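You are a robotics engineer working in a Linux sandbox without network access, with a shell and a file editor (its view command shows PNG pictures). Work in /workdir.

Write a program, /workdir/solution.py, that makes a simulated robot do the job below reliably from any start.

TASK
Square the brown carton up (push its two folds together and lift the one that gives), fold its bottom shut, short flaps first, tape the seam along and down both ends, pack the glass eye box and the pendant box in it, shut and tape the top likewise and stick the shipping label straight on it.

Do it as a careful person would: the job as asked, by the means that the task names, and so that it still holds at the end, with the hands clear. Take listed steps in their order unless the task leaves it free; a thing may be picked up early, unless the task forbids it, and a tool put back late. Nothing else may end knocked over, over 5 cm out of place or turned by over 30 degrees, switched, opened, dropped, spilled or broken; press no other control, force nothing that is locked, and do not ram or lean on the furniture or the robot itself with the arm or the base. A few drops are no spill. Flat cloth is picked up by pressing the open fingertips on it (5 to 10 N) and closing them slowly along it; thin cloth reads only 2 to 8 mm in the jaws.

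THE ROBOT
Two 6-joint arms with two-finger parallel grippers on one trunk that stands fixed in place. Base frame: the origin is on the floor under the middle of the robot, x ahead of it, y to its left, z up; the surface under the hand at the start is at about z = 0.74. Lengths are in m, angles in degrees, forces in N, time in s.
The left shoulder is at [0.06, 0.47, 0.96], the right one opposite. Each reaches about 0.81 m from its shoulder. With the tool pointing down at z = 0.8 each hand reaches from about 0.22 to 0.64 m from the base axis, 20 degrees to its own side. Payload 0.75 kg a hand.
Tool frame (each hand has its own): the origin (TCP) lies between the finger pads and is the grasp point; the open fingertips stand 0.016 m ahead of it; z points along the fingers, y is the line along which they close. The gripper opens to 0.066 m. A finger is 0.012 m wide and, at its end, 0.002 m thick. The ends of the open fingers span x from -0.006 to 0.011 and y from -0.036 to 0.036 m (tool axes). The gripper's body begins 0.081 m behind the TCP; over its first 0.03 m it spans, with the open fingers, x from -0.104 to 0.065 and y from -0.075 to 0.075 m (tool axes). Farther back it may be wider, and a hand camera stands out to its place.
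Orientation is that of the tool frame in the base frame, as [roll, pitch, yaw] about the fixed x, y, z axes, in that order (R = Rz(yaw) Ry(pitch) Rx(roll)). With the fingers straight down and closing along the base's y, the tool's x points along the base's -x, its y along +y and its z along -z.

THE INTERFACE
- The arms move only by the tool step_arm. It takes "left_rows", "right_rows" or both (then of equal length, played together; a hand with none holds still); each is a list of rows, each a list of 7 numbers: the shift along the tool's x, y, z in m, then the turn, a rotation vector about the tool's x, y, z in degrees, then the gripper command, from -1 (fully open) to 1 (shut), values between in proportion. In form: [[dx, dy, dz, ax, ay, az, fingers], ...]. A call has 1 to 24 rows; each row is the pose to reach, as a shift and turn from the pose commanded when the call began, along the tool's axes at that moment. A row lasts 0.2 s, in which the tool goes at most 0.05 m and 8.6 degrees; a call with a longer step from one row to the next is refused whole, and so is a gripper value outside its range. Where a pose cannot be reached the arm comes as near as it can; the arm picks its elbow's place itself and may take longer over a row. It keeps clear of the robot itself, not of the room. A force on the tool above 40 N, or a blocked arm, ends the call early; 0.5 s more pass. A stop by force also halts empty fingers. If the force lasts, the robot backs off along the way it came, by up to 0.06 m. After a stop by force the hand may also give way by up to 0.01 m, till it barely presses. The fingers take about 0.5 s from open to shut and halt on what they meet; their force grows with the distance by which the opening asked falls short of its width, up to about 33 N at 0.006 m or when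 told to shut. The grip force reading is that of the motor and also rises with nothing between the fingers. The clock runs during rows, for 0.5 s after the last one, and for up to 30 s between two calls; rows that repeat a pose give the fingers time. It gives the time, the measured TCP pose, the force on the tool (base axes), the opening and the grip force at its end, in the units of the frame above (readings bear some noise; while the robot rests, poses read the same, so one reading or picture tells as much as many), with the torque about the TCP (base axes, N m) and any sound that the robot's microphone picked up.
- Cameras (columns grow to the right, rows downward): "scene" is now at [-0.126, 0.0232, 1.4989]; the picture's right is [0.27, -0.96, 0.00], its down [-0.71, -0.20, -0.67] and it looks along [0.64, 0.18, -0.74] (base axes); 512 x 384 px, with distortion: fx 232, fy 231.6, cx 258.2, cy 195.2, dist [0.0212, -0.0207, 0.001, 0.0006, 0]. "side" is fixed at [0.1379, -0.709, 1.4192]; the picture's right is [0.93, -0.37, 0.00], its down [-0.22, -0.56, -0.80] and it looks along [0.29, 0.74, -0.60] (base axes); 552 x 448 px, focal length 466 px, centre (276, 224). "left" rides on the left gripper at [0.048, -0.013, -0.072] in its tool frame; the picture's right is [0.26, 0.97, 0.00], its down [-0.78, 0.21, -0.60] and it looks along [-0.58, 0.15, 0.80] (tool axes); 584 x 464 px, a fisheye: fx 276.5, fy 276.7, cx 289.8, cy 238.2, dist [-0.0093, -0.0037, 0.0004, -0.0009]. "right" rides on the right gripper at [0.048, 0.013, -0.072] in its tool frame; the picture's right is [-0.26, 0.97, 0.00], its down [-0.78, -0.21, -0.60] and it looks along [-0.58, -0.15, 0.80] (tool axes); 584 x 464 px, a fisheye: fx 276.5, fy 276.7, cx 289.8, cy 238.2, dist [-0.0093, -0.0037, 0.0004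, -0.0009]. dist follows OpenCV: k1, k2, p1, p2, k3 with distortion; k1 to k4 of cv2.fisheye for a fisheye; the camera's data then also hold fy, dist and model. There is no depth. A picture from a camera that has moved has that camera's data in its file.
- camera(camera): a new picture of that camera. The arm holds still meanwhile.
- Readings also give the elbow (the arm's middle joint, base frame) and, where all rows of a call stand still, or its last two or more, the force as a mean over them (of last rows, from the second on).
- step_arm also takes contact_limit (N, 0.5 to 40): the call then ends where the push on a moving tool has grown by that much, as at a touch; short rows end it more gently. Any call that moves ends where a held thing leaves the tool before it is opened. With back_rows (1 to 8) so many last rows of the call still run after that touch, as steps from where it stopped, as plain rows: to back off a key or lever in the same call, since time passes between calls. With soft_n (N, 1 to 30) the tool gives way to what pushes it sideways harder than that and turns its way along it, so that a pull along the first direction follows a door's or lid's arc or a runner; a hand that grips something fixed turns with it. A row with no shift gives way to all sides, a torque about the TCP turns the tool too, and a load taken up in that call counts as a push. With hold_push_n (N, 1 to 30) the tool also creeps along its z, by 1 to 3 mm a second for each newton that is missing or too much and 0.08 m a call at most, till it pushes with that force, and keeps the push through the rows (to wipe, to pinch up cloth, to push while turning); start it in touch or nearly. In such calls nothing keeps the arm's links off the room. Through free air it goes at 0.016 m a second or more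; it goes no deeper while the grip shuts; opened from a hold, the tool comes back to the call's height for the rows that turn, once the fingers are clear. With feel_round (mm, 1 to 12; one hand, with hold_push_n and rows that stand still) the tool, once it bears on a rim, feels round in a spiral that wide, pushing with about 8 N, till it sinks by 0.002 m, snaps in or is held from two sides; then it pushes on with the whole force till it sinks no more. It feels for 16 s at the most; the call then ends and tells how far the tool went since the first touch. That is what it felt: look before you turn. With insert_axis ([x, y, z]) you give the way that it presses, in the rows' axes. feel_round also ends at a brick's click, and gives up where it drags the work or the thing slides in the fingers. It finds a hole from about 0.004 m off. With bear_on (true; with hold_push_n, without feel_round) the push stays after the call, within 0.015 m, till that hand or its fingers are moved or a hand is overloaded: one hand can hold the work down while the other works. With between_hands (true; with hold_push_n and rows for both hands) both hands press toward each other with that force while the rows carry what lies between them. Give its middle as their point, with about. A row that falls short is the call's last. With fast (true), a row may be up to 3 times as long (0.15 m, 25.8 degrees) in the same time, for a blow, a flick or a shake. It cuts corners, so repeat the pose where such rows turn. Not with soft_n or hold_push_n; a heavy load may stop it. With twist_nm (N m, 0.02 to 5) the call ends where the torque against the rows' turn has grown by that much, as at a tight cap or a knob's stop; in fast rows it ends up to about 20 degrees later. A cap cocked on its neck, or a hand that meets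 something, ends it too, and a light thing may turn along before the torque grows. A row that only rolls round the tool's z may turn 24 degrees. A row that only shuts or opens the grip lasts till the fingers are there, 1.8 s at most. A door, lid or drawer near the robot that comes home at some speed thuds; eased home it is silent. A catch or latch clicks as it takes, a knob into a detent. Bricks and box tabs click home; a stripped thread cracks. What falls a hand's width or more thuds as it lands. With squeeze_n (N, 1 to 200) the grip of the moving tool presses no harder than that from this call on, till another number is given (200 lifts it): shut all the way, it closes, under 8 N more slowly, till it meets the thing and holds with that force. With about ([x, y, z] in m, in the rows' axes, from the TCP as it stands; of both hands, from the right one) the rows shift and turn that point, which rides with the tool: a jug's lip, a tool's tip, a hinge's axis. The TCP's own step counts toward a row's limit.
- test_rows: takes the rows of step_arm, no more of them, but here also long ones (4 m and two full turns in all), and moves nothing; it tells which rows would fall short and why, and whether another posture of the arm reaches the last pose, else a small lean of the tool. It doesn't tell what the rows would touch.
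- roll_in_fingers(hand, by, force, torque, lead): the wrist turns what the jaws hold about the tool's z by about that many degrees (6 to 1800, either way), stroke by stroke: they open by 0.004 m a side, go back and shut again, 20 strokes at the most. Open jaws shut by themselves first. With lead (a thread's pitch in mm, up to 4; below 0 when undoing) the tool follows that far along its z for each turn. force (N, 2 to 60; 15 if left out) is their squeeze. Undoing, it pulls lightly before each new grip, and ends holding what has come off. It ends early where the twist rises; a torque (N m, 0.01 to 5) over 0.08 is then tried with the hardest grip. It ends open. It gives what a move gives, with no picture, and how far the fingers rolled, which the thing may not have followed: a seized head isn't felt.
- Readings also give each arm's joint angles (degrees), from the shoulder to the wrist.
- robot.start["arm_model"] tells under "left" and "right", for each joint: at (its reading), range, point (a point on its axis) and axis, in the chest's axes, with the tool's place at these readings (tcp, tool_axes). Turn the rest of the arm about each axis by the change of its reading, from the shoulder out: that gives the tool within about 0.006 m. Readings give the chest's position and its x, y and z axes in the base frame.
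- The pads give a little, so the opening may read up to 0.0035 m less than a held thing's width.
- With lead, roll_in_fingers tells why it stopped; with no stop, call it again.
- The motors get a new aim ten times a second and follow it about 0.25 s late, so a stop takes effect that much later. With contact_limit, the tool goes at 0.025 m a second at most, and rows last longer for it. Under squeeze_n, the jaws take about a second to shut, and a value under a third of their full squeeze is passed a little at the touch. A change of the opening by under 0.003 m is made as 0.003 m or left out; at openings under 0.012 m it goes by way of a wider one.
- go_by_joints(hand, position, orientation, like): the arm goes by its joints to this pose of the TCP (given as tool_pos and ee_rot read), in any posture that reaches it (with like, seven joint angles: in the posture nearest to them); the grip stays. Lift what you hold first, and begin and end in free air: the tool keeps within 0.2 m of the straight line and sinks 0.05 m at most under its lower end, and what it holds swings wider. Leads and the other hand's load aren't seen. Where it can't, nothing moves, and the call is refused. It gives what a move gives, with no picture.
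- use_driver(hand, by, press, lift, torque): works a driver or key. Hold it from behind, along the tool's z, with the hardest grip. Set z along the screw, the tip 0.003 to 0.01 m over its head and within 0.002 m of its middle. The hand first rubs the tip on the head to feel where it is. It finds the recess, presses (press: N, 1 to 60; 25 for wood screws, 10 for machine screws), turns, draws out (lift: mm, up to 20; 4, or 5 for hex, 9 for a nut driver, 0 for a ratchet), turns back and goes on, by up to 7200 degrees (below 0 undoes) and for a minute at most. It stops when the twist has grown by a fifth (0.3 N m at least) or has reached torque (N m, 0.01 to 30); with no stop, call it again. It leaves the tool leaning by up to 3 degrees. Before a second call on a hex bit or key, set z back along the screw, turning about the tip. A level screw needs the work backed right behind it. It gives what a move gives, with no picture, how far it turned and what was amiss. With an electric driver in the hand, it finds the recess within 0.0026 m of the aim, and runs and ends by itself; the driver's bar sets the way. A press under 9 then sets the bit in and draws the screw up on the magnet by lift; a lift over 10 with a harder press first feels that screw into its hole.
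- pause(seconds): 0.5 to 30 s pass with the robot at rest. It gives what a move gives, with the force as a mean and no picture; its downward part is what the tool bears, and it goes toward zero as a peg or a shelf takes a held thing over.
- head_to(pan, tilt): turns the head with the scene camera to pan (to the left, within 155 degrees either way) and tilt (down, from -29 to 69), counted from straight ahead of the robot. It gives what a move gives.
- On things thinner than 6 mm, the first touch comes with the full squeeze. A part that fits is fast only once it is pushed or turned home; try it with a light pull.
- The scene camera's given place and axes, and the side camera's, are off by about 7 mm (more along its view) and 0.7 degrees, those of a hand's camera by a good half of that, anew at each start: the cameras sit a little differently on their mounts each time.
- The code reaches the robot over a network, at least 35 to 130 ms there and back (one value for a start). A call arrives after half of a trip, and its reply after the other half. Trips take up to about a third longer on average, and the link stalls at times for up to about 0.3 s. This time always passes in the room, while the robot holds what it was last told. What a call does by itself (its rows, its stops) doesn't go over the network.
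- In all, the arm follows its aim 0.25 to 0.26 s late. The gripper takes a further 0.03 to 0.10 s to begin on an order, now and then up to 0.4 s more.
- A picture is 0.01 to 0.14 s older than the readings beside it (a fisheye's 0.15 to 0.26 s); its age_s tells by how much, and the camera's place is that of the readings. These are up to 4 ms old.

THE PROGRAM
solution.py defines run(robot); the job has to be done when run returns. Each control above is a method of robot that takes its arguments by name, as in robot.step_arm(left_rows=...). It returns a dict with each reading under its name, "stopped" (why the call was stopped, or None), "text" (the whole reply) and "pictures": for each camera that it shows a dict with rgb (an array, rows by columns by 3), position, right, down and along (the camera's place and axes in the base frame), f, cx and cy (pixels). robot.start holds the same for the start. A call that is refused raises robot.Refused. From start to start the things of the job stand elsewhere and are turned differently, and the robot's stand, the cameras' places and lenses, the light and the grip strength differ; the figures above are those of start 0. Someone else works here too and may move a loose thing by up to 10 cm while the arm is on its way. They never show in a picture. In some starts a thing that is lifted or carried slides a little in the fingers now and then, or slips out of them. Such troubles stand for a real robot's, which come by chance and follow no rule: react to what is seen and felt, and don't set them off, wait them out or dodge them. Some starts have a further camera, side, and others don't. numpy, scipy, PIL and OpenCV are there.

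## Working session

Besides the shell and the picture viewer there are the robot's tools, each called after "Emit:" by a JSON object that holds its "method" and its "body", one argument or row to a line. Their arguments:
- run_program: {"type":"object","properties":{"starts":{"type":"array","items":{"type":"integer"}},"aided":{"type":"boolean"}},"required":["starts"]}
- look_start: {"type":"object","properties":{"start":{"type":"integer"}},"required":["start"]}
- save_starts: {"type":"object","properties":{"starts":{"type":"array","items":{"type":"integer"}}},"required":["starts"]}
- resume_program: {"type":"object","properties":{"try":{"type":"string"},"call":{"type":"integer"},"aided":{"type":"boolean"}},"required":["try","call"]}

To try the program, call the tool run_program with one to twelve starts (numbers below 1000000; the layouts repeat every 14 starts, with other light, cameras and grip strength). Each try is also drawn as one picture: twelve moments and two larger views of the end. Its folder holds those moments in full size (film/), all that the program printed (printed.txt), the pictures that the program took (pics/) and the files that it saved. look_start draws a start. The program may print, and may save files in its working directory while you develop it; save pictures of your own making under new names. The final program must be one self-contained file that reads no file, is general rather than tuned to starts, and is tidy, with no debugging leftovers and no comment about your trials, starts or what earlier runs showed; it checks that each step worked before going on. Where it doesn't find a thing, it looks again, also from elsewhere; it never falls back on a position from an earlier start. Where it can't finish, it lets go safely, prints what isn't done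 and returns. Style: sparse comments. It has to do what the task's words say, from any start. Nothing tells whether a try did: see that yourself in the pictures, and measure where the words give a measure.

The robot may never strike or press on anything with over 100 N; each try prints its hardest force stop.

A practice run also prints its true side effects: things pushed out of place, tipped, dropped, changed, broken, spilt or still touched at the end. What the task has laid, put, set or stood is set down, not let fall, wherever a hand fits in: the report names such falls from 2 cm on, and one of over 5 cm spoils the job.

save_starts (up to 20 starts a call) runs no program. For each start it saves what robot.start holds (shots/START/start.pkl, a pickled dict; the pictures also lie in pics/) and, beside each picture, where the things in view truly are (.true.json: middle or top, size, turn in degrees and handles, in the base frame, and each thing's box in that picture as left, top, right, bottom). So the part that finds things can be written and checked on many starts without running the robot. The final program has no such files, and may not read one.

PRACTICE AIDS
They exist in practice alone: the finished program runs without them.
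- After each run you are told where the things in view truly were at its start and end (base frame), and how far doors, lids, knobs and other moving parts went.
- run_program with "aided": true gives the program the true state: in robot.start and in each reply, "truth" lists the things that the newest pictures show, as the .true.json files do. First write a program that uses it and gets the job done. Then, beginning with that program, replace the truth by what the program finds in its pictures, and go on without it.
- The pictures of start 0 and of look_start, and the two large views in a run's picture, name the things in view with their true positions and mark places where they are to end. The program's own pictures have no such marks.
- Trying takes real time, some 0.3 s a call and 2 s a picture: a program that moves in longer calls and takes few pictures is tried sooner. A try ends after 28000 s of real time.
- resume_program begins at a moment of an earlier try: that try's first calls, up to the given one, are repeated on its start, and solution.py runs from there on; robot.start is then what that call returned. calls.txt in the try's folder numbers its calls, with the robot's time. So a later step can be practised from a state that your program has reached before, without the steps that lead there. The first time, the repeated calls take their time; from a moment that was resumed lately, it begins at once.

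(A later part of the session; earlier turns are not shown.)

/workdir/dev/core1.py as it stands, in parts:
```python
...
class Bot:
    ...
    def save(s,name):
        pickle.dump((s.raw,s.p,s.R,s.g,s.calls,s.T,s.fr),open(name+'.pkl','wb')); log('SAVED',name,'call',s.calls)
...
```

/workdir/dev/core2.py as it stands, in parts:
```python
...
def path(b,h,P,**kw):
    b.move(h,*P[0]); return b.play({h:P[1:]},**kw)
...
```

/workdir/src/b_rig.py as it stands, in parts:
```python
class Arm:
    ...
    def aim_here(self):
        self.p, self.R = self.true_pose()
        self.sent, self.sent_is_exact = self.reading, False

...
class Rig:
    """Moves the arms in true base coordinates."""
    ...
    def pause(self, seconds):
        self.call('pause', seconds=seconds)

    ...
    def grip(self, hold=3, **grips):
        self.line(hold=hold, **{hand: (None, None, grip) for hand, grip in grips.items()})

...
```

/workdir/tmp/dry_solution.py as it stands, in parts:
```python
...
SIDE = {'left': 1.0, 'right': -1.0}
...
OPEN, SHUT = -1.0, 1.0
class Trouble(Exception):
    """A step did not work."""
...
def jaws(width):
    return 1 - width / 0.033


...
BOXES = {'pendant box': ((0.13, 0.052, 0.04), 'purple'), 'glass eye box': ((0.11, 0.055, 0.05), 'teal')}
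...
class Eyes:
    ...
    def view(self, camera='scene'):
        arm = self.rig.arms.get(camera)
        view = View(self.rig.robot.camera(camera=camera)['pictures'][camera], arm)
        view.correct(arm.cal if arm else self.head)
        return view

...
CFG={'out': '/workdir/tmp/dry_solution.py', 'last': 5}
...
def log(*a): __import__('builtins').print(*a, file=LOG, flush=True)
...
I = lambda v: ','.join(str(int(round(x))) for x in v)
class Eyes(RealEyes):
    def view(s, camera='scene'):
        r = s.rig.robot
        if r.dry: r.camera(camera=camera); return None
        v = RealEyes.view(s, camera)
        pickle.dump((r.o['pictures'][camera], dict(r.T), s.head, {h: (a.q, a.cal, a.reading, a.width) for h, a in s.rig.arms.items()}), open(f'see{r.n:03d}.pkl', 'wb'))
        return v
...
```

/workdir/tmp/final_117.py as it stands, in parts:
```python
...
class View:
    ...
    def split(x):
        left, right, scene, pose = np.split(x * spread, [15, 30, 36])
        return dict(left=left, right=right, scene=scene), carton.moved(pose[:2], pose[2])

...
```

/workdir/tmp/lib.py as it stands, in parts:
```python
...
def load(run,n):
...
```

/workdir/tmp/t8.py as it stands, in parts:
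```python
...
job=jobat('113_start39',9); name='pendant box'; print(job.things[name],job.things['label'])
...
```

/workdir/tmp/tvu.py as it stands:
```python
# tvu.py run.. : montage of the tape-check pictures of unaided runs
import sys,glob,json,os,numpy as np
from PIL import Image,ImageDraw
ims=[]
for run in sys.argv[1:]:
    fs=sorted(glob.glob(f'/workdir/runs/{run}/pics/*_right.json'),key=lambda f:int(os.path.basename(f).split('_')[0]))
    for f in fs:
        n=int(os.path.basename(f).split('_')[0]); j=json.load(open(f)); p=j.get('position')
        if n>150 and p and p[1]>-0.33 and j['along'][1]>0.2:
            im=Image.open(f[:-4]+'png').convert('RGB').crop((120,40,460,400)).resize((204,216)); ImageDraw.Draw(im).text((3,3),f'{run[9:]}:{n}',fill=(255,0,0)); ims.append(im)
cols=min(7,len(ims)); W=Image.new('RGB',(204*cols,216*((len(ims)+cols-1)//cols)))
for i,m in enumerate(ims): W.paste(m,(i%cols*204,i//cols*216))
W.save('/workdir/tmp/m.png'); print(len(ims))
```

Emit:
{"method": "run_program", "body": {
  "starts": [60,61,62,63,64,65]
}}

```text
start 60: the program ran to its end; ended at 1413 s after 758 calls; force stops 0; side effects: none; picture: runs/117_start60/film.png
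truly, at the start (base frame, m): brown carton middle [0.392, -0.062, 0.742], turned -97.0 degrees; glass eye box middle [0.315, 0.233, 0.765], turned -82.0 degrees; brown carton inside top [0.355, -0.058, 0.836], turned -97.0 degrees; pendant box middle [0.407, 0.163, 0.76], turned -105.0 degrees; shipping label middle [0.53, 0.164, 0.815], turned -98.0 degrees; brown carton left bottom flap middle [0.308, -0.039, 0.749], turned to 0.0 degrees (shut 90.0, open 0.0); brown carton left wall middle [0.394, -0.05, 0.749], turned to 2.0 degrees (shut 90.0, open 0.0); brown carton front bottom flap middle [0.303, -0.051, 0.742], turned to 0.0 degrees (shut 90.0, open 0.0); brown carton left top flap middle [0.479, -0.061, 0.749], turned to 0.0 degrees (shut 90.0, open 0.0); brown carton back bottom flap middle [0.279, -0.234, 0.752], turned to 0.0 degrees (shut 90.0, open 0.0); brown carton back wall middle [0.369, -0.246, 0.752], turned to 178.0 degrees (shut 90.0, open 0.0); brown carton front top flap middle [0.482, -0.074, 0.742], turned to 0.0 degrees (shut 90.0, open 0.0); label feeder middle [0.556, 0.16, 0.777], turned -98.0 degrees; brown carton back top flap middle [0.458, -0.257, 0.752], turned to 0.0 degrees (shut 90.0, open 0.0); red tape gun middle [0.486, -0.427, 0.769], turned 5.0 degrees
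truly, at the end (base frame, m): brown carton middle [0.443, -0.008, 0.785], turned -46.0 degrees; glass eye box middle [0.331, -0.05, 0.772], turned -135.0 degrees; brown carton inside top [0.375, -0.074, 0.748], turned -46.0 degrees; pendant box middle [0.392, -0.107, 0.767], turned -136.0 degrees; shipping label middle [0.408, -0.05, 0.83], turned -136.0 degrees; brown carton back top flap middle [0.345, -0.111, 0.828], turned to 89.9 degrees (shut 90.0, open 0.0); brown carton back wall middle [0.312, -0.144, 0.785], turned to 91.8 degrees (shut 90.0, open 0.0); brown carton right top flap middle [0.418, -0.12, 0.824], turned to 90.0 degrees (shut 90.0, open 0.0); brown carton right wall middle [0.452, -0.153, 0.785], turned to 88.2 degrees (shut 90.0, open 0.0); red tape gun middle [0.495, -0.423, 0.769], turned 5.0 degrees; brown carton left top flap middle [0.336, -0.032, 0.824], turned to 90.0 degrees (shut 90.0, open 0.0); brown carton front top flap middle [0.409, -0.041, 0.828], turned to 90.2 degrees (shut 90.0, open 0.0); brown carton back bottom flap middle [0.345, -0.111, 0.742], turned to 90.0 degrees (shut 90.0, open 0.0); brown carton right bottom flap middle [0.418, -0.12, 0.745], turned to 89.7 degrees (shut 90.0, open 0.0); label feeder middle [0.556, 0.16, 0.777], turned -98.0 degrees; brown carton left wall middle [0.302, 0.0, 0.785], turned to 88.2 degrees (shut 90.0, open 0.0)
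truly, parts that move: brown carton left bottom flap turns from 90 (shut) to 0 (open) degrees: 0 at the start, -41.5 to 95.2 on the way, 89.7 at the end; brown carton left wall turns from 90 (shut) to 0 (open) degrees: 2 at the start, 2 to 135 on the way, 88.2 at the end; brown carton front bottom flap turns from 90 (shut) to 0 (open) degrees: 0 at the start, -0.5 to 90.4 on the way, 90 at the end; brown carton left top flap turns from 90 (shut) to 0 (open) degrees: 0 at the start, -41.3 to 95.2 on the way, 90 at the end; brown carton back bottom flap turns from 90 (shut) to 0 (open) degrees: 0 at the start, -4.6 to 90.3 on the way, 90 at the end; brown carton back wall turns from 90 (shut) to 0 (open) degrees: 178 at the start, 45 to 178 on the way, 91.8 at the end; brown carton front top flap turns from 90 (shut) to 0 (open) degrees: 0 at the start, -3.7 to 90.3 on the way, 90.2 at the end; brown carton back top flap turns from 90 (shut) to 0 (open) degrees: 0 at the start, -5.7 to 90.3 on the way, 89.9 at the end
stopped in row 6 (right hand): the held thing left the tool; the commanded pose is now the measured one; trying again
The carton is packed, taped and labelled.

start 61: the program ran to its end; ended at 1311 s after 733 calls; force stops 0; side effects: none; picture: runs/117_start61/film.png
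truly, at the start (base frame, m): brown carton middle [0.437, -0.006, 0.742], turned -107.0 degrees; glass eye box middle [0.294, 0.199, 0.765], turned 90.0 degrees; brown carton inside top [0.402, 0.005, 0.836], turned -107.0 degrees; pendant box middle [0.446, 0.246, 0.76], turned 51.0 degrees; shipping label middle [0.575, 0.215, 0.815], turned -75.0 degrees; label feeder middle [0.6, 0.222, 0.777], turned -75.0 degrees; brown carton left bottom flap middle [0.359, 0.032, 0.749], turned to 0.0 degrees (shut 90.0, open 0.0); brown carton back bottom flap middle [0.297, -0.156, 0.752], turned to 0.0 degrees (shut 90.0, open 0.0); brown carton front bottom flap middle [0.351, 0.021, 0.742], turned to 0.0 degrees (shut 90.0, open 0.0); brown carton left wall middle [0.441, 0.006, 0.749], turned to 2.0 degrees (shut 90.0, open 0.0); brown carton back wall middle [0.383, -0.183, 0.752], turned to 178.0 degrees (shut 90.0, open 0.0); brown carton left top flap middle [0.524, -0.02, 0.749], turned to 0.0 degrees (shut 90.0, open 0.0); brown carton back top flap middle [0.469, -0.209, 0.752], turned to 0.0 degrees (shut 90.0, open 0.0); brown carton front top flap middle [0.524, -0.033, 0.742], turned to 0.0 degrees (shut 90.0, open 0.0); red tape gun middle [0.519, -0.35, 0.769], turned 32.0 degrees
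truly, at the end (base frame, m): brown carton middle [0.438, -0.01, 0.785], turned -44.0 degrees; glass eye box middle [0.328, -0.061, 0.772], turned 46.0 degrees; brown carton inside top [0.372, -0.078, 0.748], turned -44.0 degrees; pendant box middle [0.385, -0.117, 0.767], turned -134.0 degrees; shipping label middle [0.404, -0.047, 0.83], turned -134.0 degrees; brown carton back top flap middle [0.343, -0.115, 0.828], turned to 90.0 degrees (shut 90.0, open 0.0); brown carton back wall middle [0.31, -0.149, 0.785], turned to 91.8 degrees (shut 90.0, open 0.0); brown carton right top flap middle [0.416, -0.122, 0.824], turned to 90.0 degrees (shut 90.0, open 0.0); brown carton right wall middle [0.45, -0.154, 0.785], turned to 88.2 degrees (shut 90.0, open 0.0); red tape gun middle [0.517, -0.348, 0.769], turned 35.0 degrees; brown carton left top flap middle [0.332, -0.037, 0.824], turned to 90.0 degrees (shut 90.0, open 0.0); brown carton front top flap middle [0.405, -0.044, 0.828], turned to 90.2 degrees (shut 90.0, open 0.0); brown carton back bottom flap middle [0.343, -0.115, 0.742], turned to 90.0 degrees (shut 90.0, open 0.0); brown carton right bottom flap middle [0.416, -0.122, 0.745], turned to 89.7 degrees (shut 90.0, open 0.0); brown carton left wall middle [0.297, -0.005, 0.785], turned to 88.2 degrees (shut 90.0, open 0.0); brown carton left bottom flap middle [0.332, -0.037, 0.745], turned to 89.7 degrees (shut 90.0, open 0.0)
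truly, parts that move: brown carton left bottom flap turns from 90 (shut) to 0 (open) degrees: 0 at the start, -40.7 to 93.3 on the way, 89.7 at the end; brown carton back bottom flap turns from 90 (shut) to 0 (open) degrees: 0 at the start, -5.7 to 90.3 on the way, 90 at the end; brown carton front bottom flap turns from 90 (shut) to 0 (open) degrees: 0 at the start, -1.2 to 90.4 on the way, 90 at the end; brown carton left wall turns from 90 (shut) to 0 (open) degrees: 2 at the start, 2 to 135 on the way, 88.2 at the end; brown carton back wall turns from 90 (shut) to 0 (open) degrees: 178 at the start, 45 to 178 on the way, 91.8 at the end; brown carton left top flap turns from 90 (shut) to 0 (open) degrees: 0 at the start, -39.8 to 94.6 on the way, 90 at the end; brown carton back top flap turns from 90 (shut) to 0 (open) degrees: 0 at the start, -6.6 to 90.3 on the way, 90 at the end; brown carton front top flap turns from 90 (shut) to 0 (open) degrees: 0 at the start, -3.1 to 90.3 on the way, 90.2 at the end
The carton is packed, taped and labelled.

start 62: the program ran to its end; ended at 1321 s after 726 calls; force stops 0; side effects: none; picture: runs/117_start62/film.png
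truly, at the start (base frame, m): brown carton middle [0.439, -0.04, 0.742], turned -80.0 degrees; glass eye box middle [0.301, 0.217, 0.765], turned -85.0 degrees; brown carton inside top [0.403, -0.046, 0.836], turned -80.0 degrees; pendant box middle [0.383, 0.211, 0.76], turned -89.0 degrees; shipping label middle [0.496, 0.182, 0.815], turned -110.0 degrees; brown carton left bottom flap middle [0.352, -0.042, 0.749], turned to 0.0 degrees (shut 90.0, open 0.0); brown carton front bottom flap middle [0.35, -0.055, 0.742], turned to 0.0 degrees (shut 90.0, open 0.0); brown carton left wall middle [0.437, -0.027, 0.749], turned to 2.0 degrees (shut 90.0, open 0.0); brown carton back bottom flap middle [0.382, -0.237, 0.752], turned to 0.0 degrees (shut 90.0, open 0.0); label feeder middle [0.521, 0.173, 0.777], turned -110.0 degrees; brown carton right bottom flap middle [0.388, -0.249, 0.745], turned to -0.0 degrees (shut 90.0, open 0.0); brown carton back wall middle [0.47, -0.222, 0.752], turned to 178.0 degrees (shut 90.0, open 0.0); brown carton left top flap middle [0.522, -0.013, 0.749], turned to 0.0 degrees (shut 90.0, open 0.0); brown carton front top flap middle [0.528, -0.025, 0.742], turned to 0.0 degrees (shut 90.0, open 0.0); brown carton back top flap middle [0.559, -0.207, 0.752], turned to 0.0 degrees (shut 90.0, open 0.0); leaflet middle [0.747, -0.046, 0.873], turned -82.0 degrees
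truly, at the end (base frame, m): brown carton middle [0.436, -0.007, 0.785], turned -44.0 degrees; glass eye box middle [0.325, -0.057, 0.772], turned -130.0 degrees; brown carton inside top [0.37, -0.075, 0.748], turned -44.0 degrees; pendant box middle [0.38, -0.117, 0.767], turned -135.0 degrees; shipping label middle [0.404, -0.047, 0.83], turned -136.0 degrees; brown carton back top flap middle [0.341, -0.112, 0.828], turned to 89.9 degrees (shut 90.0, open 0.0); brown carton back wall middle [0.309, -0.146, 0.785], turned to 91.7 degrees (shut 90.0, open 0.0); brown carton right top flap middle [0.414, -0.119, 0.824], turned to 89.9 degrees (shut 90.0, open 0.0); brown carton right wall middle [0.449, -0.151, 0.785], turned to 88.3 degrees (shut 90.0, open 0.0); brown carton left top flap middle [0.33, -0.034, 0.824], turned to 89.9 degrees (shut 90.0, open 0.0); brown carton front top flap middle [0.403, -0.041, 0.828], turned to 90.2 degrees (shut 90.0, open 0.0); brown carton back bottom flap middle [0.341, -0.112, 0.742], turned to 90.0 degrees (shut 90.0, open 0.0); red tape gun middle [0.524, -0.388, 0.769], turned 14.0 degrees; brown carton right bottom flap middle [0.414, -0.119, 0.745], turned to 89.7 degrees (shut 90.0, open 0.0); label feeder middle [0.521, 0.173, 0.777], turned -110.0 degrees; brown carton left wall middle [0.296, -0.002, 0.785], turned to 88.3 degrees (shut 90.0, open 0.0)
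truly, parts that move: brown carton left bottom flap turns from 90 (shut) to 0 (open) degrees: 0 at the start, -41.4 to 95.5 on the way, 89.7 at the end; brown carton front bottom flap turns from 90 (shut) to 0 (open) degrees: 0 at the start, -0.9 to 90.4 on the way, 90 at the end; brown carton left wall turns from 90 (shut) to 0 (open) degrees: 2 at the start, 2 to 135 on the way, 88.3 at the end; brown carton back bottom flap turns from 90 (shut) to 0 (open) degrees: 0 at the start, -4.8 to 90.3 on the way, 90 at the end; brown carton right bottom flap turns from 90 (shut) to 0 (open) degrees: -0 at the start, -41.5 to 95.1 on the way, 89.7 at the end; brown carton back wall turns from 90 (shut) to 0 (open) degrees: 178 at the start, 45 to 178 on the way, 91.7 at the end; brown carton left top flap turns from 90 (shut) to 0 (open) degrees: 0 at the start, -39.8 to 97.2 on the way, 89.9 at the end; brown carton front top flap turns from 90 (shut) to 0 (open) degrees: 0 at the start, -4.4 to 90.4 on the way, 90.2 at the end
The carton is packed, taped and labelled.

start 63: the program ran to its end; ended at 1350 s after 721 calls; force stops 0; side effects: none; picture: runs/117_start63/film.png
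truly, at the start (base frame, m): brown carton middle [0.412, -0.028, 0.742], turned -90.0 degrees; glass eye box middle [0.28, 0.204, 0.765], turned -91.0 degrees; brown carton inside top [0.375, -0.028, 0.836], turned -90.0 degrees; pendant box middle [0.386, 0.237, 0.76], turned -66.0 degrees; shipping label middle [0.51, 0.18, 0.815], turned -90.0 degrees; brown carton left bottom flap middle [0.326, -0.015, 0.749], turned to 0.0 degrees (shut 90.0, open 0.0); brown carton front bottom flap middle [0.322, -0.028, 0.742], turned to 0.0 degrees (shut 90.0, open 0.0); brown carton left wall middle [0.412, -0.015, 0.749], turned to 2.0 degrees (shut 90.0, open 0.0); brown carton back bottom flap middle [0.322, -0.212, 0.752], turned to 0.0 degrees (shut 90.0, open 0.0); brown carton back wall middle [0.412, -0.212, 0.752], turned to 178.0 degrees (shut 90.0, open 0.0); brown carton left top flap middle [0.498, -0.015, 0.749], turned to 0.0 degrees (shut 90.0, open 0.0); brown carton front top flap middle [0.502, -0.028, 0.742], turned to 0.0 degrees (shut 90.0, open 0.0); brown carton back top flap middle [0.502, -0.212, 0.752], turned to 0.0 degrees (shut 90.0, open 0.0); label feeder middle [0.536, 0.18, 0.777], turned -90.0 degrees
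truly, at the end (base frame, m): brown carton middle [0.445, -0.008, 0.785], turned -45.0 degrees; glass eye box middle [0.339, -0.054, 0.772], turned -133.0 degrees; brown carton inside top [0.379, -0.075, 0.748], turned -45.0 degrees; pendant box middle [0.394, -0.108, 0.767], turned -135.0 degrees; shipping label middle [0.412, -0.044, 0.83], turned -135.0 degrees; brown carton back top flap middle [0.35, -0.113, 0.828], turned to 89.9 degrees (shut 90.0, open 0.0); brown carton back wall middle [0.317, -0.146, 0.785], turned to 91.8 degrees (shut 90.0, open 0.0); brown carton right top flap middle [0.423, -0.121, 0.824], turned to 90.0 degrees (shut 90.0, open 0.0); red tape gun middle [0.472, -0.427, 0.769], turned 11.0 degrees; brown carton right wall middle [0.457, -0.153, 0.785], turned to 88.2 degrees (shut 90.0, open 0.0); brown carton left top flap middle [0.339, -0.034, 0.824], turned to 90.0 degrees (shut 90.0, open 0.0); brown carton front top flap middle [0.412, -0.042, 0.828], turned to 90.2 degrees (shut 90.0, open 0.0); brown carton back bottom flap middle [0.35, -0.113, 0.742], turned to 90.0 degrees (shut 90.0, open 0.0); brown carton right bottom flap middle [0.423, -0.121, 0.745], turned to 89.7 degrees (shut 90.0, open 0.0); label feeder middle [0.536, 0.18, 0.777], turned -90.0 degrees; brown carton left wall middle [0.305, -0.002, 0.785], turned to 88.2 degrees (shut 90.0, open 0.0)
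truly, parts that move: brown carton left bottom flap turns from 90 (shut) to 0 (open) degrees: 0 at the start, -40.1 to 93.2 on the way, 89.7 at the end; brown carton front bottom flap turns from 90 (shut) to 0 (open) degrees: 0 at the start, -0.4 to 90.3 on the way, 90 at the end; brown carton left wall turns from 90 (shut) to 0 (open) degrees: 2 at the start, 2 to 135 on the way, 88.2 at the end; brown carton back bottom flap turns from 90 (shut) to 0 (open) degrees: 0 at the start, -4.6 to 90.3 on the way, 90 at the end; brown carton back wall turns from 90 (shut) to 0 (open) degrees: 178 at the start, 45 to 178 on the way, 91.8 at the end; brown carton left top flap turns from 90 (shut) to 0 (open) degrees: 0 at the start, -39.9 to 94.9 on the way, 90 at the end; brown carton front top flap turns from 90 (shut) to 0 (open) degrees: 0 at the start, -3.4 to 90.4 on the way, 90.2 at the end; brown carton back top flap turns from 90 (shut) to 0 (open) degrees: 0 at the start, -5.7 to 90.3 on the way, 89.9 at the end
The carton is packed, taped and labelled.

start 64: the program ran to its end; ended at 1357 s after 733 calls; force stops 0; side effects: none; picture: runs/117_start64/film.png
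truly, at the start (base frame, m): brown carton middle [0.412, -0.028, 0.742], turned -90.0 degrees; glass eye box middle [0.313, 0.259, 0.765], turned -91.0 degrees; brown carton inside top [0.375, -0.028, 0.836], turned -90.0 degrees; pendant box middle [0.4, 0.18, 0.76], turned -93.0 degrees; shipping label middle [0.51, 0.18, 0.815], turned -90.0 degrees; brown carton left bottom flap middle [0.326, -0.015, 0.749], turned to 0.0 degrees (shut 90.0, open 0.0); brown carton front bottom flap middle [0.322, -0.028, 0.742], turned to 0.0 degrees (shut 90.0, open 0.0); brown carton left wall middle [0.412, -0.015, 0.749], turned to 2.0 degrees (shut 90.0, open 0.0); brown carton back bottom flap middle [0.322, -0.212, 0.752], turned to 0.0 degrees (shut 90.0, open 0.0); brown carton back wall middle [0.412, -0.212, 0.752], turned to 178.0 degrees (shut 90.0, open 0.0); brown carton right bottom flap middle [0.326, -0.225, 0.745], turned to -0.0 degrees (shut 90.0, open 0.0); brown carton left top flap middle [0.498, -0.015, 0.749], turned to 0.0 degrees (shut 90.0, open 0.0); brown carton front top flap middle [0.502, -0.028, 0.742], turned to 0.0 degrees (shut 90.0, open 0.0); label feeder middle [0.536, 0.18, 0.777], turned -90.0 degrees; brown carton back top flap middle [0.502, -0.212, 0.752], turned to 0.0 degrees (shut 90.0, open 0.0); red tape gun middle [0.474, -0.426, 0.769], turned 10.0 degrees
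truly, at the end (base frame, m): brown carton middle [0.44, -0.008, 0.785], turned -43.0 degrees; glass eye box middle [0.331, -0.055, 0.772], turned -134.0 degrees; brown carton inside top [0.375, -0.076, 0.748], turned -43.0 degrees; pendant box middle [0.387, -0.114, 0.767], turned 47.0 degrees; shipping label middle [0.407, -0.043, 0.83], turned -133.0 degrees; brown carton back top flap middle [0.347, -0.114, 0.828], turned to 90.1 degrees (shut 90.0, open 0.0); brown carton back wall middle [0.314, -0.148, 0.785], turned to 91.8 degrees (shut 90.0, open 0.0); brown carton right top flap middle [0.42, -0.12, 0.824], turned to 90.0 degrees (shut 90.0, open 0.0); red tape gun middle [0.473, -0.428, 0.769], turned 11.0 degrees; brown carton right wall middle [0.455, -0.152, 0.785], turned to 88.2 degrees (shut 90.0, open 0.0); brown carton left top flap middle [0.334, -0.036, 0.824], turned to 90.0 degrees (shut 90.0, open 0.0); brown carton back bottom flap middle [0.347, -0.114, 0.742], turned to 90.0 degrees (shut 90.0, open 0.0); brown carton front top flap middle [0.408, -0.042, 0.828], turned to 90.3 degrees (shut 90.0, open 0.0); brown carton right bottom flap middle [0.42, -0.12, 0.745], turned to 89.7 degrees (shut 90.0, open 0.0); label feeder middle [0.536, 0.18, 0.777], turned -90.0 degrees; brown carton left wall middle [0.299, -0.005, 0.785], turned to 88.2 degrees (shut 90.0, open 0.0)
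truly, parts that move: brown carton left bottom flap turns from 90 (shut) to 0 (open) degrees: 0 at the start, -39.7 to 93.7 on the way, 89.7 at the end; brown carton front bottom flap turns from 90 (shut) to 0 (open) degrees: 0 at the start, -2 to 90.3 on the way, 90 at the end; brown carton left wall turns from 90 (shut) to 0 (open) degrees: 2 at the start, 2 to 135 on the way, 88.2 at the end; brown carton back bottom flap turns from 90 (shut) to 0 (open) degrees: 0 at the start, -4.2 to 90.3 on the way, 90 at the end; brown carton back wall turns from 90 (shut) to 0 (open) degrees: 178 at the start, 45 to 178 on the way, 91.8 at the end; brown carton right bottom flap turns from 90 (shut) to 0 (open) degrees: -0 at the start, -39.8 to 93.6 on the way, 89.7 at the end; brown carton left top flap turns from 90 (shut) to 0 (open) degrees: 0 at the start, -39.7 to 93.5 on the way, 90 at the end; brown carton front top flap turns from 90 (shut) to 0 (open) degrees: 0 at the start, -3 to 90.3 on the way, 90.3 at the end
The carton is packed, taped and labelled.

start 65: the program ran to its end; ended at 1350 s after 731 calls; force stops 0; side effects: none; picture: runs/117_start65/film.png
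truly, at the start (base frame, m): brown carton middle [0.362, -0.028, 0.742], turned -90.0 degrees; glass eye box middle [0.26, 0.268, 0.765], turned 105.0 degrees; brown carton inside top [0.325, -0.028, 0.836], turned -90.0 degrees; pendant box middle [0.298, 0.153, 0.76], turned 164.0 degrees; shipping label middle [0.46, 0.18, 0.815], turned -90.0 degrees; brown carton left wall middle [0.362, -0.015, 0.749], turned to 2.0 degrees (shut 90.0, open 0.0); brown carton left bottom flap middle [0.276, -0.015, 0.749], turned to 0.0 degrees (shut 90.0, open 0.0); brown carton front bottom flap middle [0.272, -0.028, 0.742], turned to 0.0 degrees (shut 90.0, open 0.0); brown carton left top flap middle [0.448, -0.015, 0.749], turned to 0.0 degrees (shut 90.0, open 0.0); brown carton front top flap middle [0.452, -0.028, 0.742], turned to 0.0 degrees (shut 90.0, open 0.0); brown carton back wall middle [0.362, -0.212, 0.752], turned to 178.0 degrees (shut 90.0, open 0.0); brown carton back bottom flap middle [0.272, -0.212, 0.752], turned to 0.0 degrees (shut 90.0, open 0.0); label feeder middle [0.486, 0.18, 0.777], turned -90.0 degrees; brown carton back top flap middle [0.452, -0.212, 0.752], turned to 0.0 degrees (shut 90.0, open 0.0); red tape gun middle [0.424, -0.426, 0.769], turned 10.0 degrees
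truly, at the end (base frame, m): brown carton middle [0.441, -0.01, 0.785], turned -45.0 degrees; glass eye box middle [0.33, -0.052, 0.772], turned -133.0 degrees; brown carton inside top [0.374, -0.077, 0.748], turned -45.0 degrees; pendant box middle [0.39, -0.109, 0.767], turned 45.0 degrees; shipping label middle [0.408, -0.048, 0.83], turned -135.0 degrees; brown carton back top flap middle [0.344, -0.114, 0.828], turned to 90.0 degrees (shut 90.0, open 0.0); brown carton back wall middle [0.311, -0.147, 0.785], turned to 91.7 degrees (shut 90.0, open 0.0); brown carton right top flap middle [0.417, -0.122, 0.824], turned to 90.0 degrees (shut 90.0, open 0.0); red tape gun middle [0.422, -0.429, 0.769], turned 10.0 degrees; brown carton right wall middle [0.451, -0.155, 0.785], turned to 88.3 degrees (shut 90.0, open 0.0); label feeder middle [0.486, 0.18, 0.777], turned -90.0 degrees; brown carton left top flap middle [0.335, -0.035, 0.824], turned to 90.0 degrees (shut 90.0, open 0.0); brown carton front top flap middle [0.408, -0.043, 0.828], turned to 90.2 degrees (shut 90.0, open 0.0); brown carton back bottom flap middle [0.344, -0.114, 0.742], turned to 90.0 degrees (shut 90.0, open 0.0); brown carton right bottom flap middle [0.417, -0.122, 0.745], turned to 89.7 degrees (shut 90.0, open 0.0); brown carton left wall middle [0.301, -0.003, 0.785], turned to 88.3 degrees (shut 90.0, open 0.0)
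truly, parts that move: brown carton left wall turns from 90 (shut) to 0 (open) degrees: 2 at the start, 2 to 135 on the way, 88.3 at the end; brown carton left bottom flap turns from 90 (shut) to 0 (open) degrees: 0 at the start, -40.6 to 92.8 on the way, 89.7 at the end; brown carton front bottom flap turns from 90 (shut) to 0 (open) degrees: 0 at the start, -0.8 to 90.4 on the way, 90 at the end; brown carton left top flap turns from 90 (shut) to 0 (open) degrees: 0 at the start, -40.6 to 94.3 on the way, 90 at the end; brown carton front top flap turns from 90 (shut) to 0 (open) degrees: 0 at the start, -2.1 to 90.4 on the way, 90.2 at the end; brown carton back wall turns from 90 (shut) to 0 (open) degrees: 178 at the start, 45 to 178 on the way, 91.7 at the end; brown carton back bottom flap turns from 90 (shut) to 0 (open) degrees: 0 at the start, -3.5 to 90.3 on the way, 90 at the end; brown carton back top flap turns from 90 (shut) to 0 (open) degrees: 0 at the start, -7.2 to 90.3 on the way, 90 at the end
The carton is packed, taped and labelled.
```

```bash
cd /workdir; cat > tmp/endv.py <<'EOF'
# endv.py run.. : per run, the four last passed tape checks and the last scene picture
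import sys,glob,json,os,numpy as np
from PIL import Image,ImageDraw
num=lambda f:int(os.path.basename(f).split('_')[0]); rows=[]
for run in sys.argv[1:]:
    ims=[]
    for f in sorted(glob.glob(f'/workdir/runs/{run}/pics/*_right.json'),key=num):
        j=json.load(open(f)); p=j.get('position')
        if num(f)>150 and p and p[1]>-0.33 and j['along'][1]>0.2: ims.append((num(f),Image.open(f[:-4]+'png').convert('RGB').crop((150,60,430,370)).resize((126,140))))
    f=sorted(glob.glob(f'/workdir/runs/{run}/pics/*_scene.png'),key=num)[-1]
    ims=ims[-4:]+[(num(f),Image.open(f).convert('RGB').crop((215,170,335,290)).resize((140,140),Image.BICUBIC))]
    R=Image.new('RGB',(644,140))
    for i,(n,m) in enumerate(ims): ImageDraw.Draw(m).text((3,3),f'{run[9:]}:{n}',fill=(255,0,0)); R.paste(m,(126*i,0))
    rows.append(R)
W=Image.new('RGB',(1288,140*((len(rows)+1)//2)))
for i,m in enumerate(rows): W.paste(m,(i%2*644,i//2*140))
W.save('/workdir/tmp/m.png')
EOF
python3 tmp/endv.py $(ls runs | grep ^117_)
```

```text
(no output)
```

View /workdir/tmp/m.png

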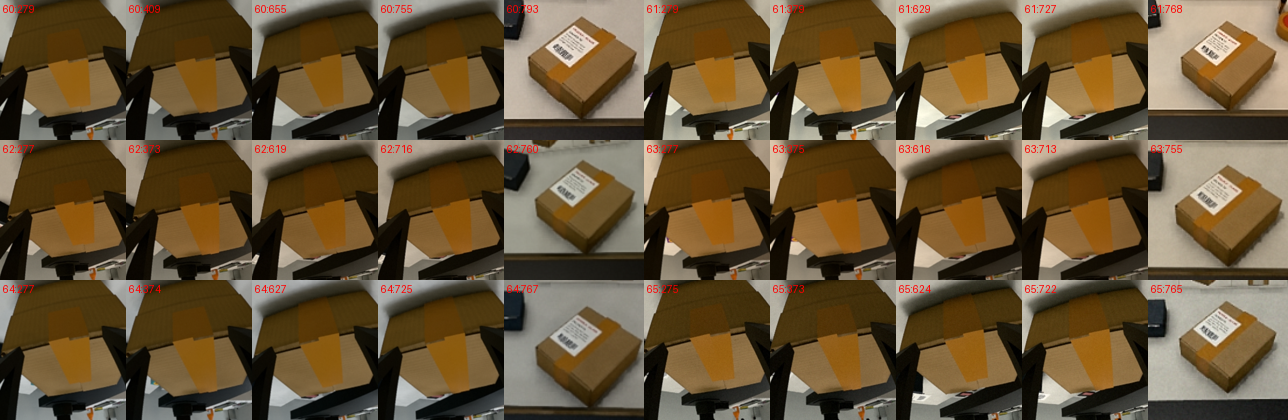

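```bash
cd /workdir/src; cat xh.py | cut -c1-150; cat > x3.py <<'EOF'

# fault injection: CFG faults="func:k:frac:hand,..." = in the k-th play under func (in order), after frac of the rows, let go (hand l/r/b) or just stop (n)
FAULTS=[f.split(':') for f in str(CFG['faults']).split(',')]; COUNT=[0]
_p2=Rig.play
def faulty(s,paths,**kw):
    names=[f.name for f in traceback.extract_stack()]
    if FAULTS and FAULTS[0][0] in names:
        COUNT[0]+=1
        if COUNT[0]==int(FAULTS[0][1]):
            fn,k,frac,who=FAULTS.pop(0); COUNT[0]=0
            _p2(s,{h:p[:max(1,int(len(p)*float(frac)))] for h,p in paths.items()},**kw)
            hands=[h for h in SIDE if who in (h[0],'b')]
            if hands:
                s.grip(hold=3,**{h:(OPEN if s.arms[h].width>0.03 else jaws(s.arms[h].width+0.02)) for h in hands}); s.pause(1); s.grip(**dict.fromkeys(hands,SHUT))
            for a in s.arms.values(): a.aim_here()
            if not s.robot.dry:
                s.robot.job.eyes.view(); T=s.robot.T
                log('FAULT',s.robot.n,fn,k,*[f"{n[:9]}({I(1000*np.array(T[n]['centre']))})y{T[n]['yaw']:.0f}t{T[n]['tilt']}" for n in T if n in (*BOXES,'red tape gun','brown carton') and T[n]['n']==s.robot.n])
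            raise Trouble('injected: the held thing left the tool')
    return _p2(s,paths,**kw)
Rig.play=faulty
EOF
grep SAVED ../runs/114_start43/log.txt | tr '\n' ' '; awk '/STEP 9/{f=1} /STEP 10/{exit} f' ../runs/114_start43/log.txt | cut -c1-70 | grep -v NOTE
```

```text
def helpers(job):
    rig=job.rig; off=np.zeros(3)
    def pose(u,w,dip):
        p,R,g=job.roller(u,w,dip); return p+job.carton.R@off,R,g
    def go(u,w,dip,tag='',step=0.012,look=True,fix=0):
        rig.move('right',pose(u,w,dip),step=step,swing=2.5)
        if look:
            t=gun_log(job,tag)
            if fix and t is not None: off[:]+=fix*(np.array([u,0,w])-t)
    return go,off,pose,HALF_LONG+CARD/2+ROLLER,ROLLER+CARD/2
SAVED after0 call 66 SAVED after1 call 121 SAVED after2 call 148 SAVED after3 call 181 SAVED after4 call 191 SAVED after5 call 260 SAVED after6 call 298 SAVED after7 call 369 SAVED after8 call 430 SAVED after9 call 470 SAVED after10 call 500 SAVED after11 call 530 SAVED after12 call 563 SAVED after13 call 573 SAVED after14 call 642 SAVED after15 call 678 SAVED after16 call 754 SAVED after17 call 773 SAVED after18 call 800 STEP 9 <lambda>
431 789s l(319,247,1004) e-2,0,0 r0 F0,0,2 w65.9  
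432 791s l(319,247,854) e2,-2,1 r0 F0,0,2 w65.9  
  SEE 433 l q0.72/0.46 teal (316,257,740) y-72 | e3,0 a0.5
434 792s l(319,249,824) e1,0,1 r0 F1,-1,2 w65.9  
  SEE 435 l q0.82/0.76 teal (325,224,740) y-73 | e-2,23 a-0.5
436 793s l(319,249,884) e-3,2,-1 r0 F1,-1,-3 w65.9  
437 796s l(300,330,1050) e-1,2,0 r0 F0,0,-3 w65.9  
  SEE 438 s q0.77/0.86 teal (335,169,740) y-72 | e1,-3 a0.7
439 799s l(338,161,1009) e-2,0,2 r0 F-3,2,0 w65.9  
440 800s l(338,161,1009) e-2,-1,1 r0 F-2,2,-2 w65.9  
441 801s l(338,161,859) e1,-1,4 r0 F0,-1,3 w65.9  
  SEE 442 l q0.76/0.41 teal (335,176,740) y-74 | e1,4 a-1.1
443 803s l(337,168,829) e2,0,1 r0 F0,0,2 w65.9  
444 804s l(335,168,828) e2,0,1 r0 F1,0,2 w65.9  
  SEE 445 l q0.77/0.47 teal (336,171,740) y-73 | e2,-1 a-0.2
446 805s l(337,168,819) e1,0,0 r0 F1,0,2 w65.9  
447 806s l(337,168,789) e2,1,1 r0 F0,0,2 w65.9  
448 808s l(335,167,788) e1,1,1 r0 F0,0,2 w65.9  
449 811s l(335,167,788) e0,0,0 r0 F0,0,4 w54.4  
450 812s l(335,167,818) e-1,0,-3 r0 F-1,0,-4 w54.4  
451 814s l(335,167,1008) e0,0,-4 r1 F1,-1,-5 w54.4  
  SEE 452 s q0.98/0.93 (369,-62,785) az-89.7 sh91.9 L-21 R-19 F1 K-0 |
453 819s l(377,-22,998) e-2,0,-4 r1 F-3,8,-4 w54.4  
454 820s l(377,-102,998) e-4,-1,-7 r1 F-4,9,-4 w54.4  
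455 821s l(377,-102,998) e-5,-2,-6 r1 F-3,9,-4 w54.4  
  SEE 456 s q0.74/0.73 (369,-62,785) az-89.6 sh91.8 L-20 R-19 F1 K-0 |
457 823s l(377,-102,998) e-4,-3,-6 r1 F-4,9,-4 w54.4  
458 824s l(380,-100,1003) e1,-1,-8 r1 F1,0,-5 w54.4  
459 825s l(377,-102,1005) e-3,-2,-5 r0 F4,-11,-1 w54.4  
460 826s l(380,-100,1004) e-1,1,-11 r1 F5,-11,0 w54.4  
461 828s l(377,-102,948) e-1,2,-7 r1 F-2,4,-2 w54.4  
462 829s l(384,-102,928) e-1,3,-7 r1 F0,-2,-1 w54.4  
463 831s l(384,-102,818) e-1,4,-8 r1 F-2,2,0 w54.4  
464 833s l(384,-102,800) e1,2,-1 r1 F-4,6,6 w54.4  
465 835s l(384,-102,800) e0,2,-3 r0 F0,0,2 w66.0  
466 837s l(384,-102,938) e-1,2,-13 r1 F0,0,-2 w66.0  
467 839s l(369,-2,988) e0,3,-3 r1 F4,-7,0 w66.0  
  PEEK 468 (366,-61,785) az-90.0 sh92.1 L-20 R-20 F1 K-1  p(-332,57,18
SAVED after9 call 470
```

```bash
cd /workdir; ls; ls src; wc -l solution.py src/*.py; cmp solution.py tmp/final_117.py src/tmp/final_117.py 2>&1 | head; cat src/g_run.py; cat src/x3.py
```

```text
dev
dr
errs
lg
pics
runs
shots
solution.py
src
start0
tmp
a_geo.py
b_rig.py
c_things.py
d_eyes.py
dry.py
e_job.py
final.py
g_run.py
guns.json
mk.py
sub.py
x1.py
x2.py
x3.py
xh.py
z_dev.py
  1965 solution.py
   158 src/a_geo.py
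   232 src/b_rig.py
   205 src/c_things.py
   295 src/d_eyes.py
    63 src/dry.py
  1089 src/e_job.py
    26 src/final.py
    13 src/g_run.py
    12 src/mk.py
     4 src/sub.py
    35 src/x1.py
    16 src/x2.py
    21 src/x3.py
    10 src/xh.py
   157 src/z_dev.py
  4301 total
cmp: invalid --ignore-initial value ‘src/tmp/final_117.py’
cmp: Try 'cmp --help' for more information.


def run(robot):
    job = Job(robot)
    steps = job.steps()
    for index, (_, step) in enumerate(steps):
        try:
            step()
        except Trouble as trouble:
            job.let_go()
            print(f'Stopped: {trouble}. Not done:', ', '.join(dict.fromkeys(name for name, _ in steps[index:])))
            return
    print('The carton is packed, taped and labelled.')

# fault injection: CFG faults="func:k:frac:hand,..." = in the k-th play under func (in order), after frac of the rows, let go (hand l/r/b) or just stop (n)
FAULTS=[f.split(':') for f in str(CFG['faults']).split(',')]; COUNT=[0]
_p2=Rig.play
def faulty(s,paths,**kw):
    names=[f.name for f in traceback.extract_stack()]
    if FAULTS and FAULTS[0][0] in names:
        COUNT[0]+=1
        if COUNT[0]==int(FAULTS[0][1]):
            fn,k,frac,who=FAULTS.pop(0); COUNT[0]=0
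            _p2(s,{h:p[:max(1,int(len(p)*float(frac)))] for h,p in paths.items()},**kw)
            hands=[h for h in SIDE if who in (h[0],'b')]
            if hands:
                s.grip(hold=3,**{h:(OPEN if s.arms[h].width>0.03 else jaws(s.arms[h].width+0.02)) for h in hands}); s.pause(1); s.grip(**dict.fromkeys(hands,SHUT))
            for a in s.arms.values(): a.aim_here()
            if not s.robot.dry:
                s.robot.job.eyes.view(); T=s.robot.T
                log('FAULT',s.robot.n,fn,k,*[f"{n[:9]}({I(1000*np.array(T[n]['centre']))})y{T[n]['yaw']:.0f}t{T[n]['tilt']}" for n in T if n in (*BOXES,'red tape gun','brown carton') and T[n]['n']==s.robot.n])
            raise Trouble('injected: the held thing left the tool')
    return _p2(s,paths,**kw)
Rig.play=faulty
```

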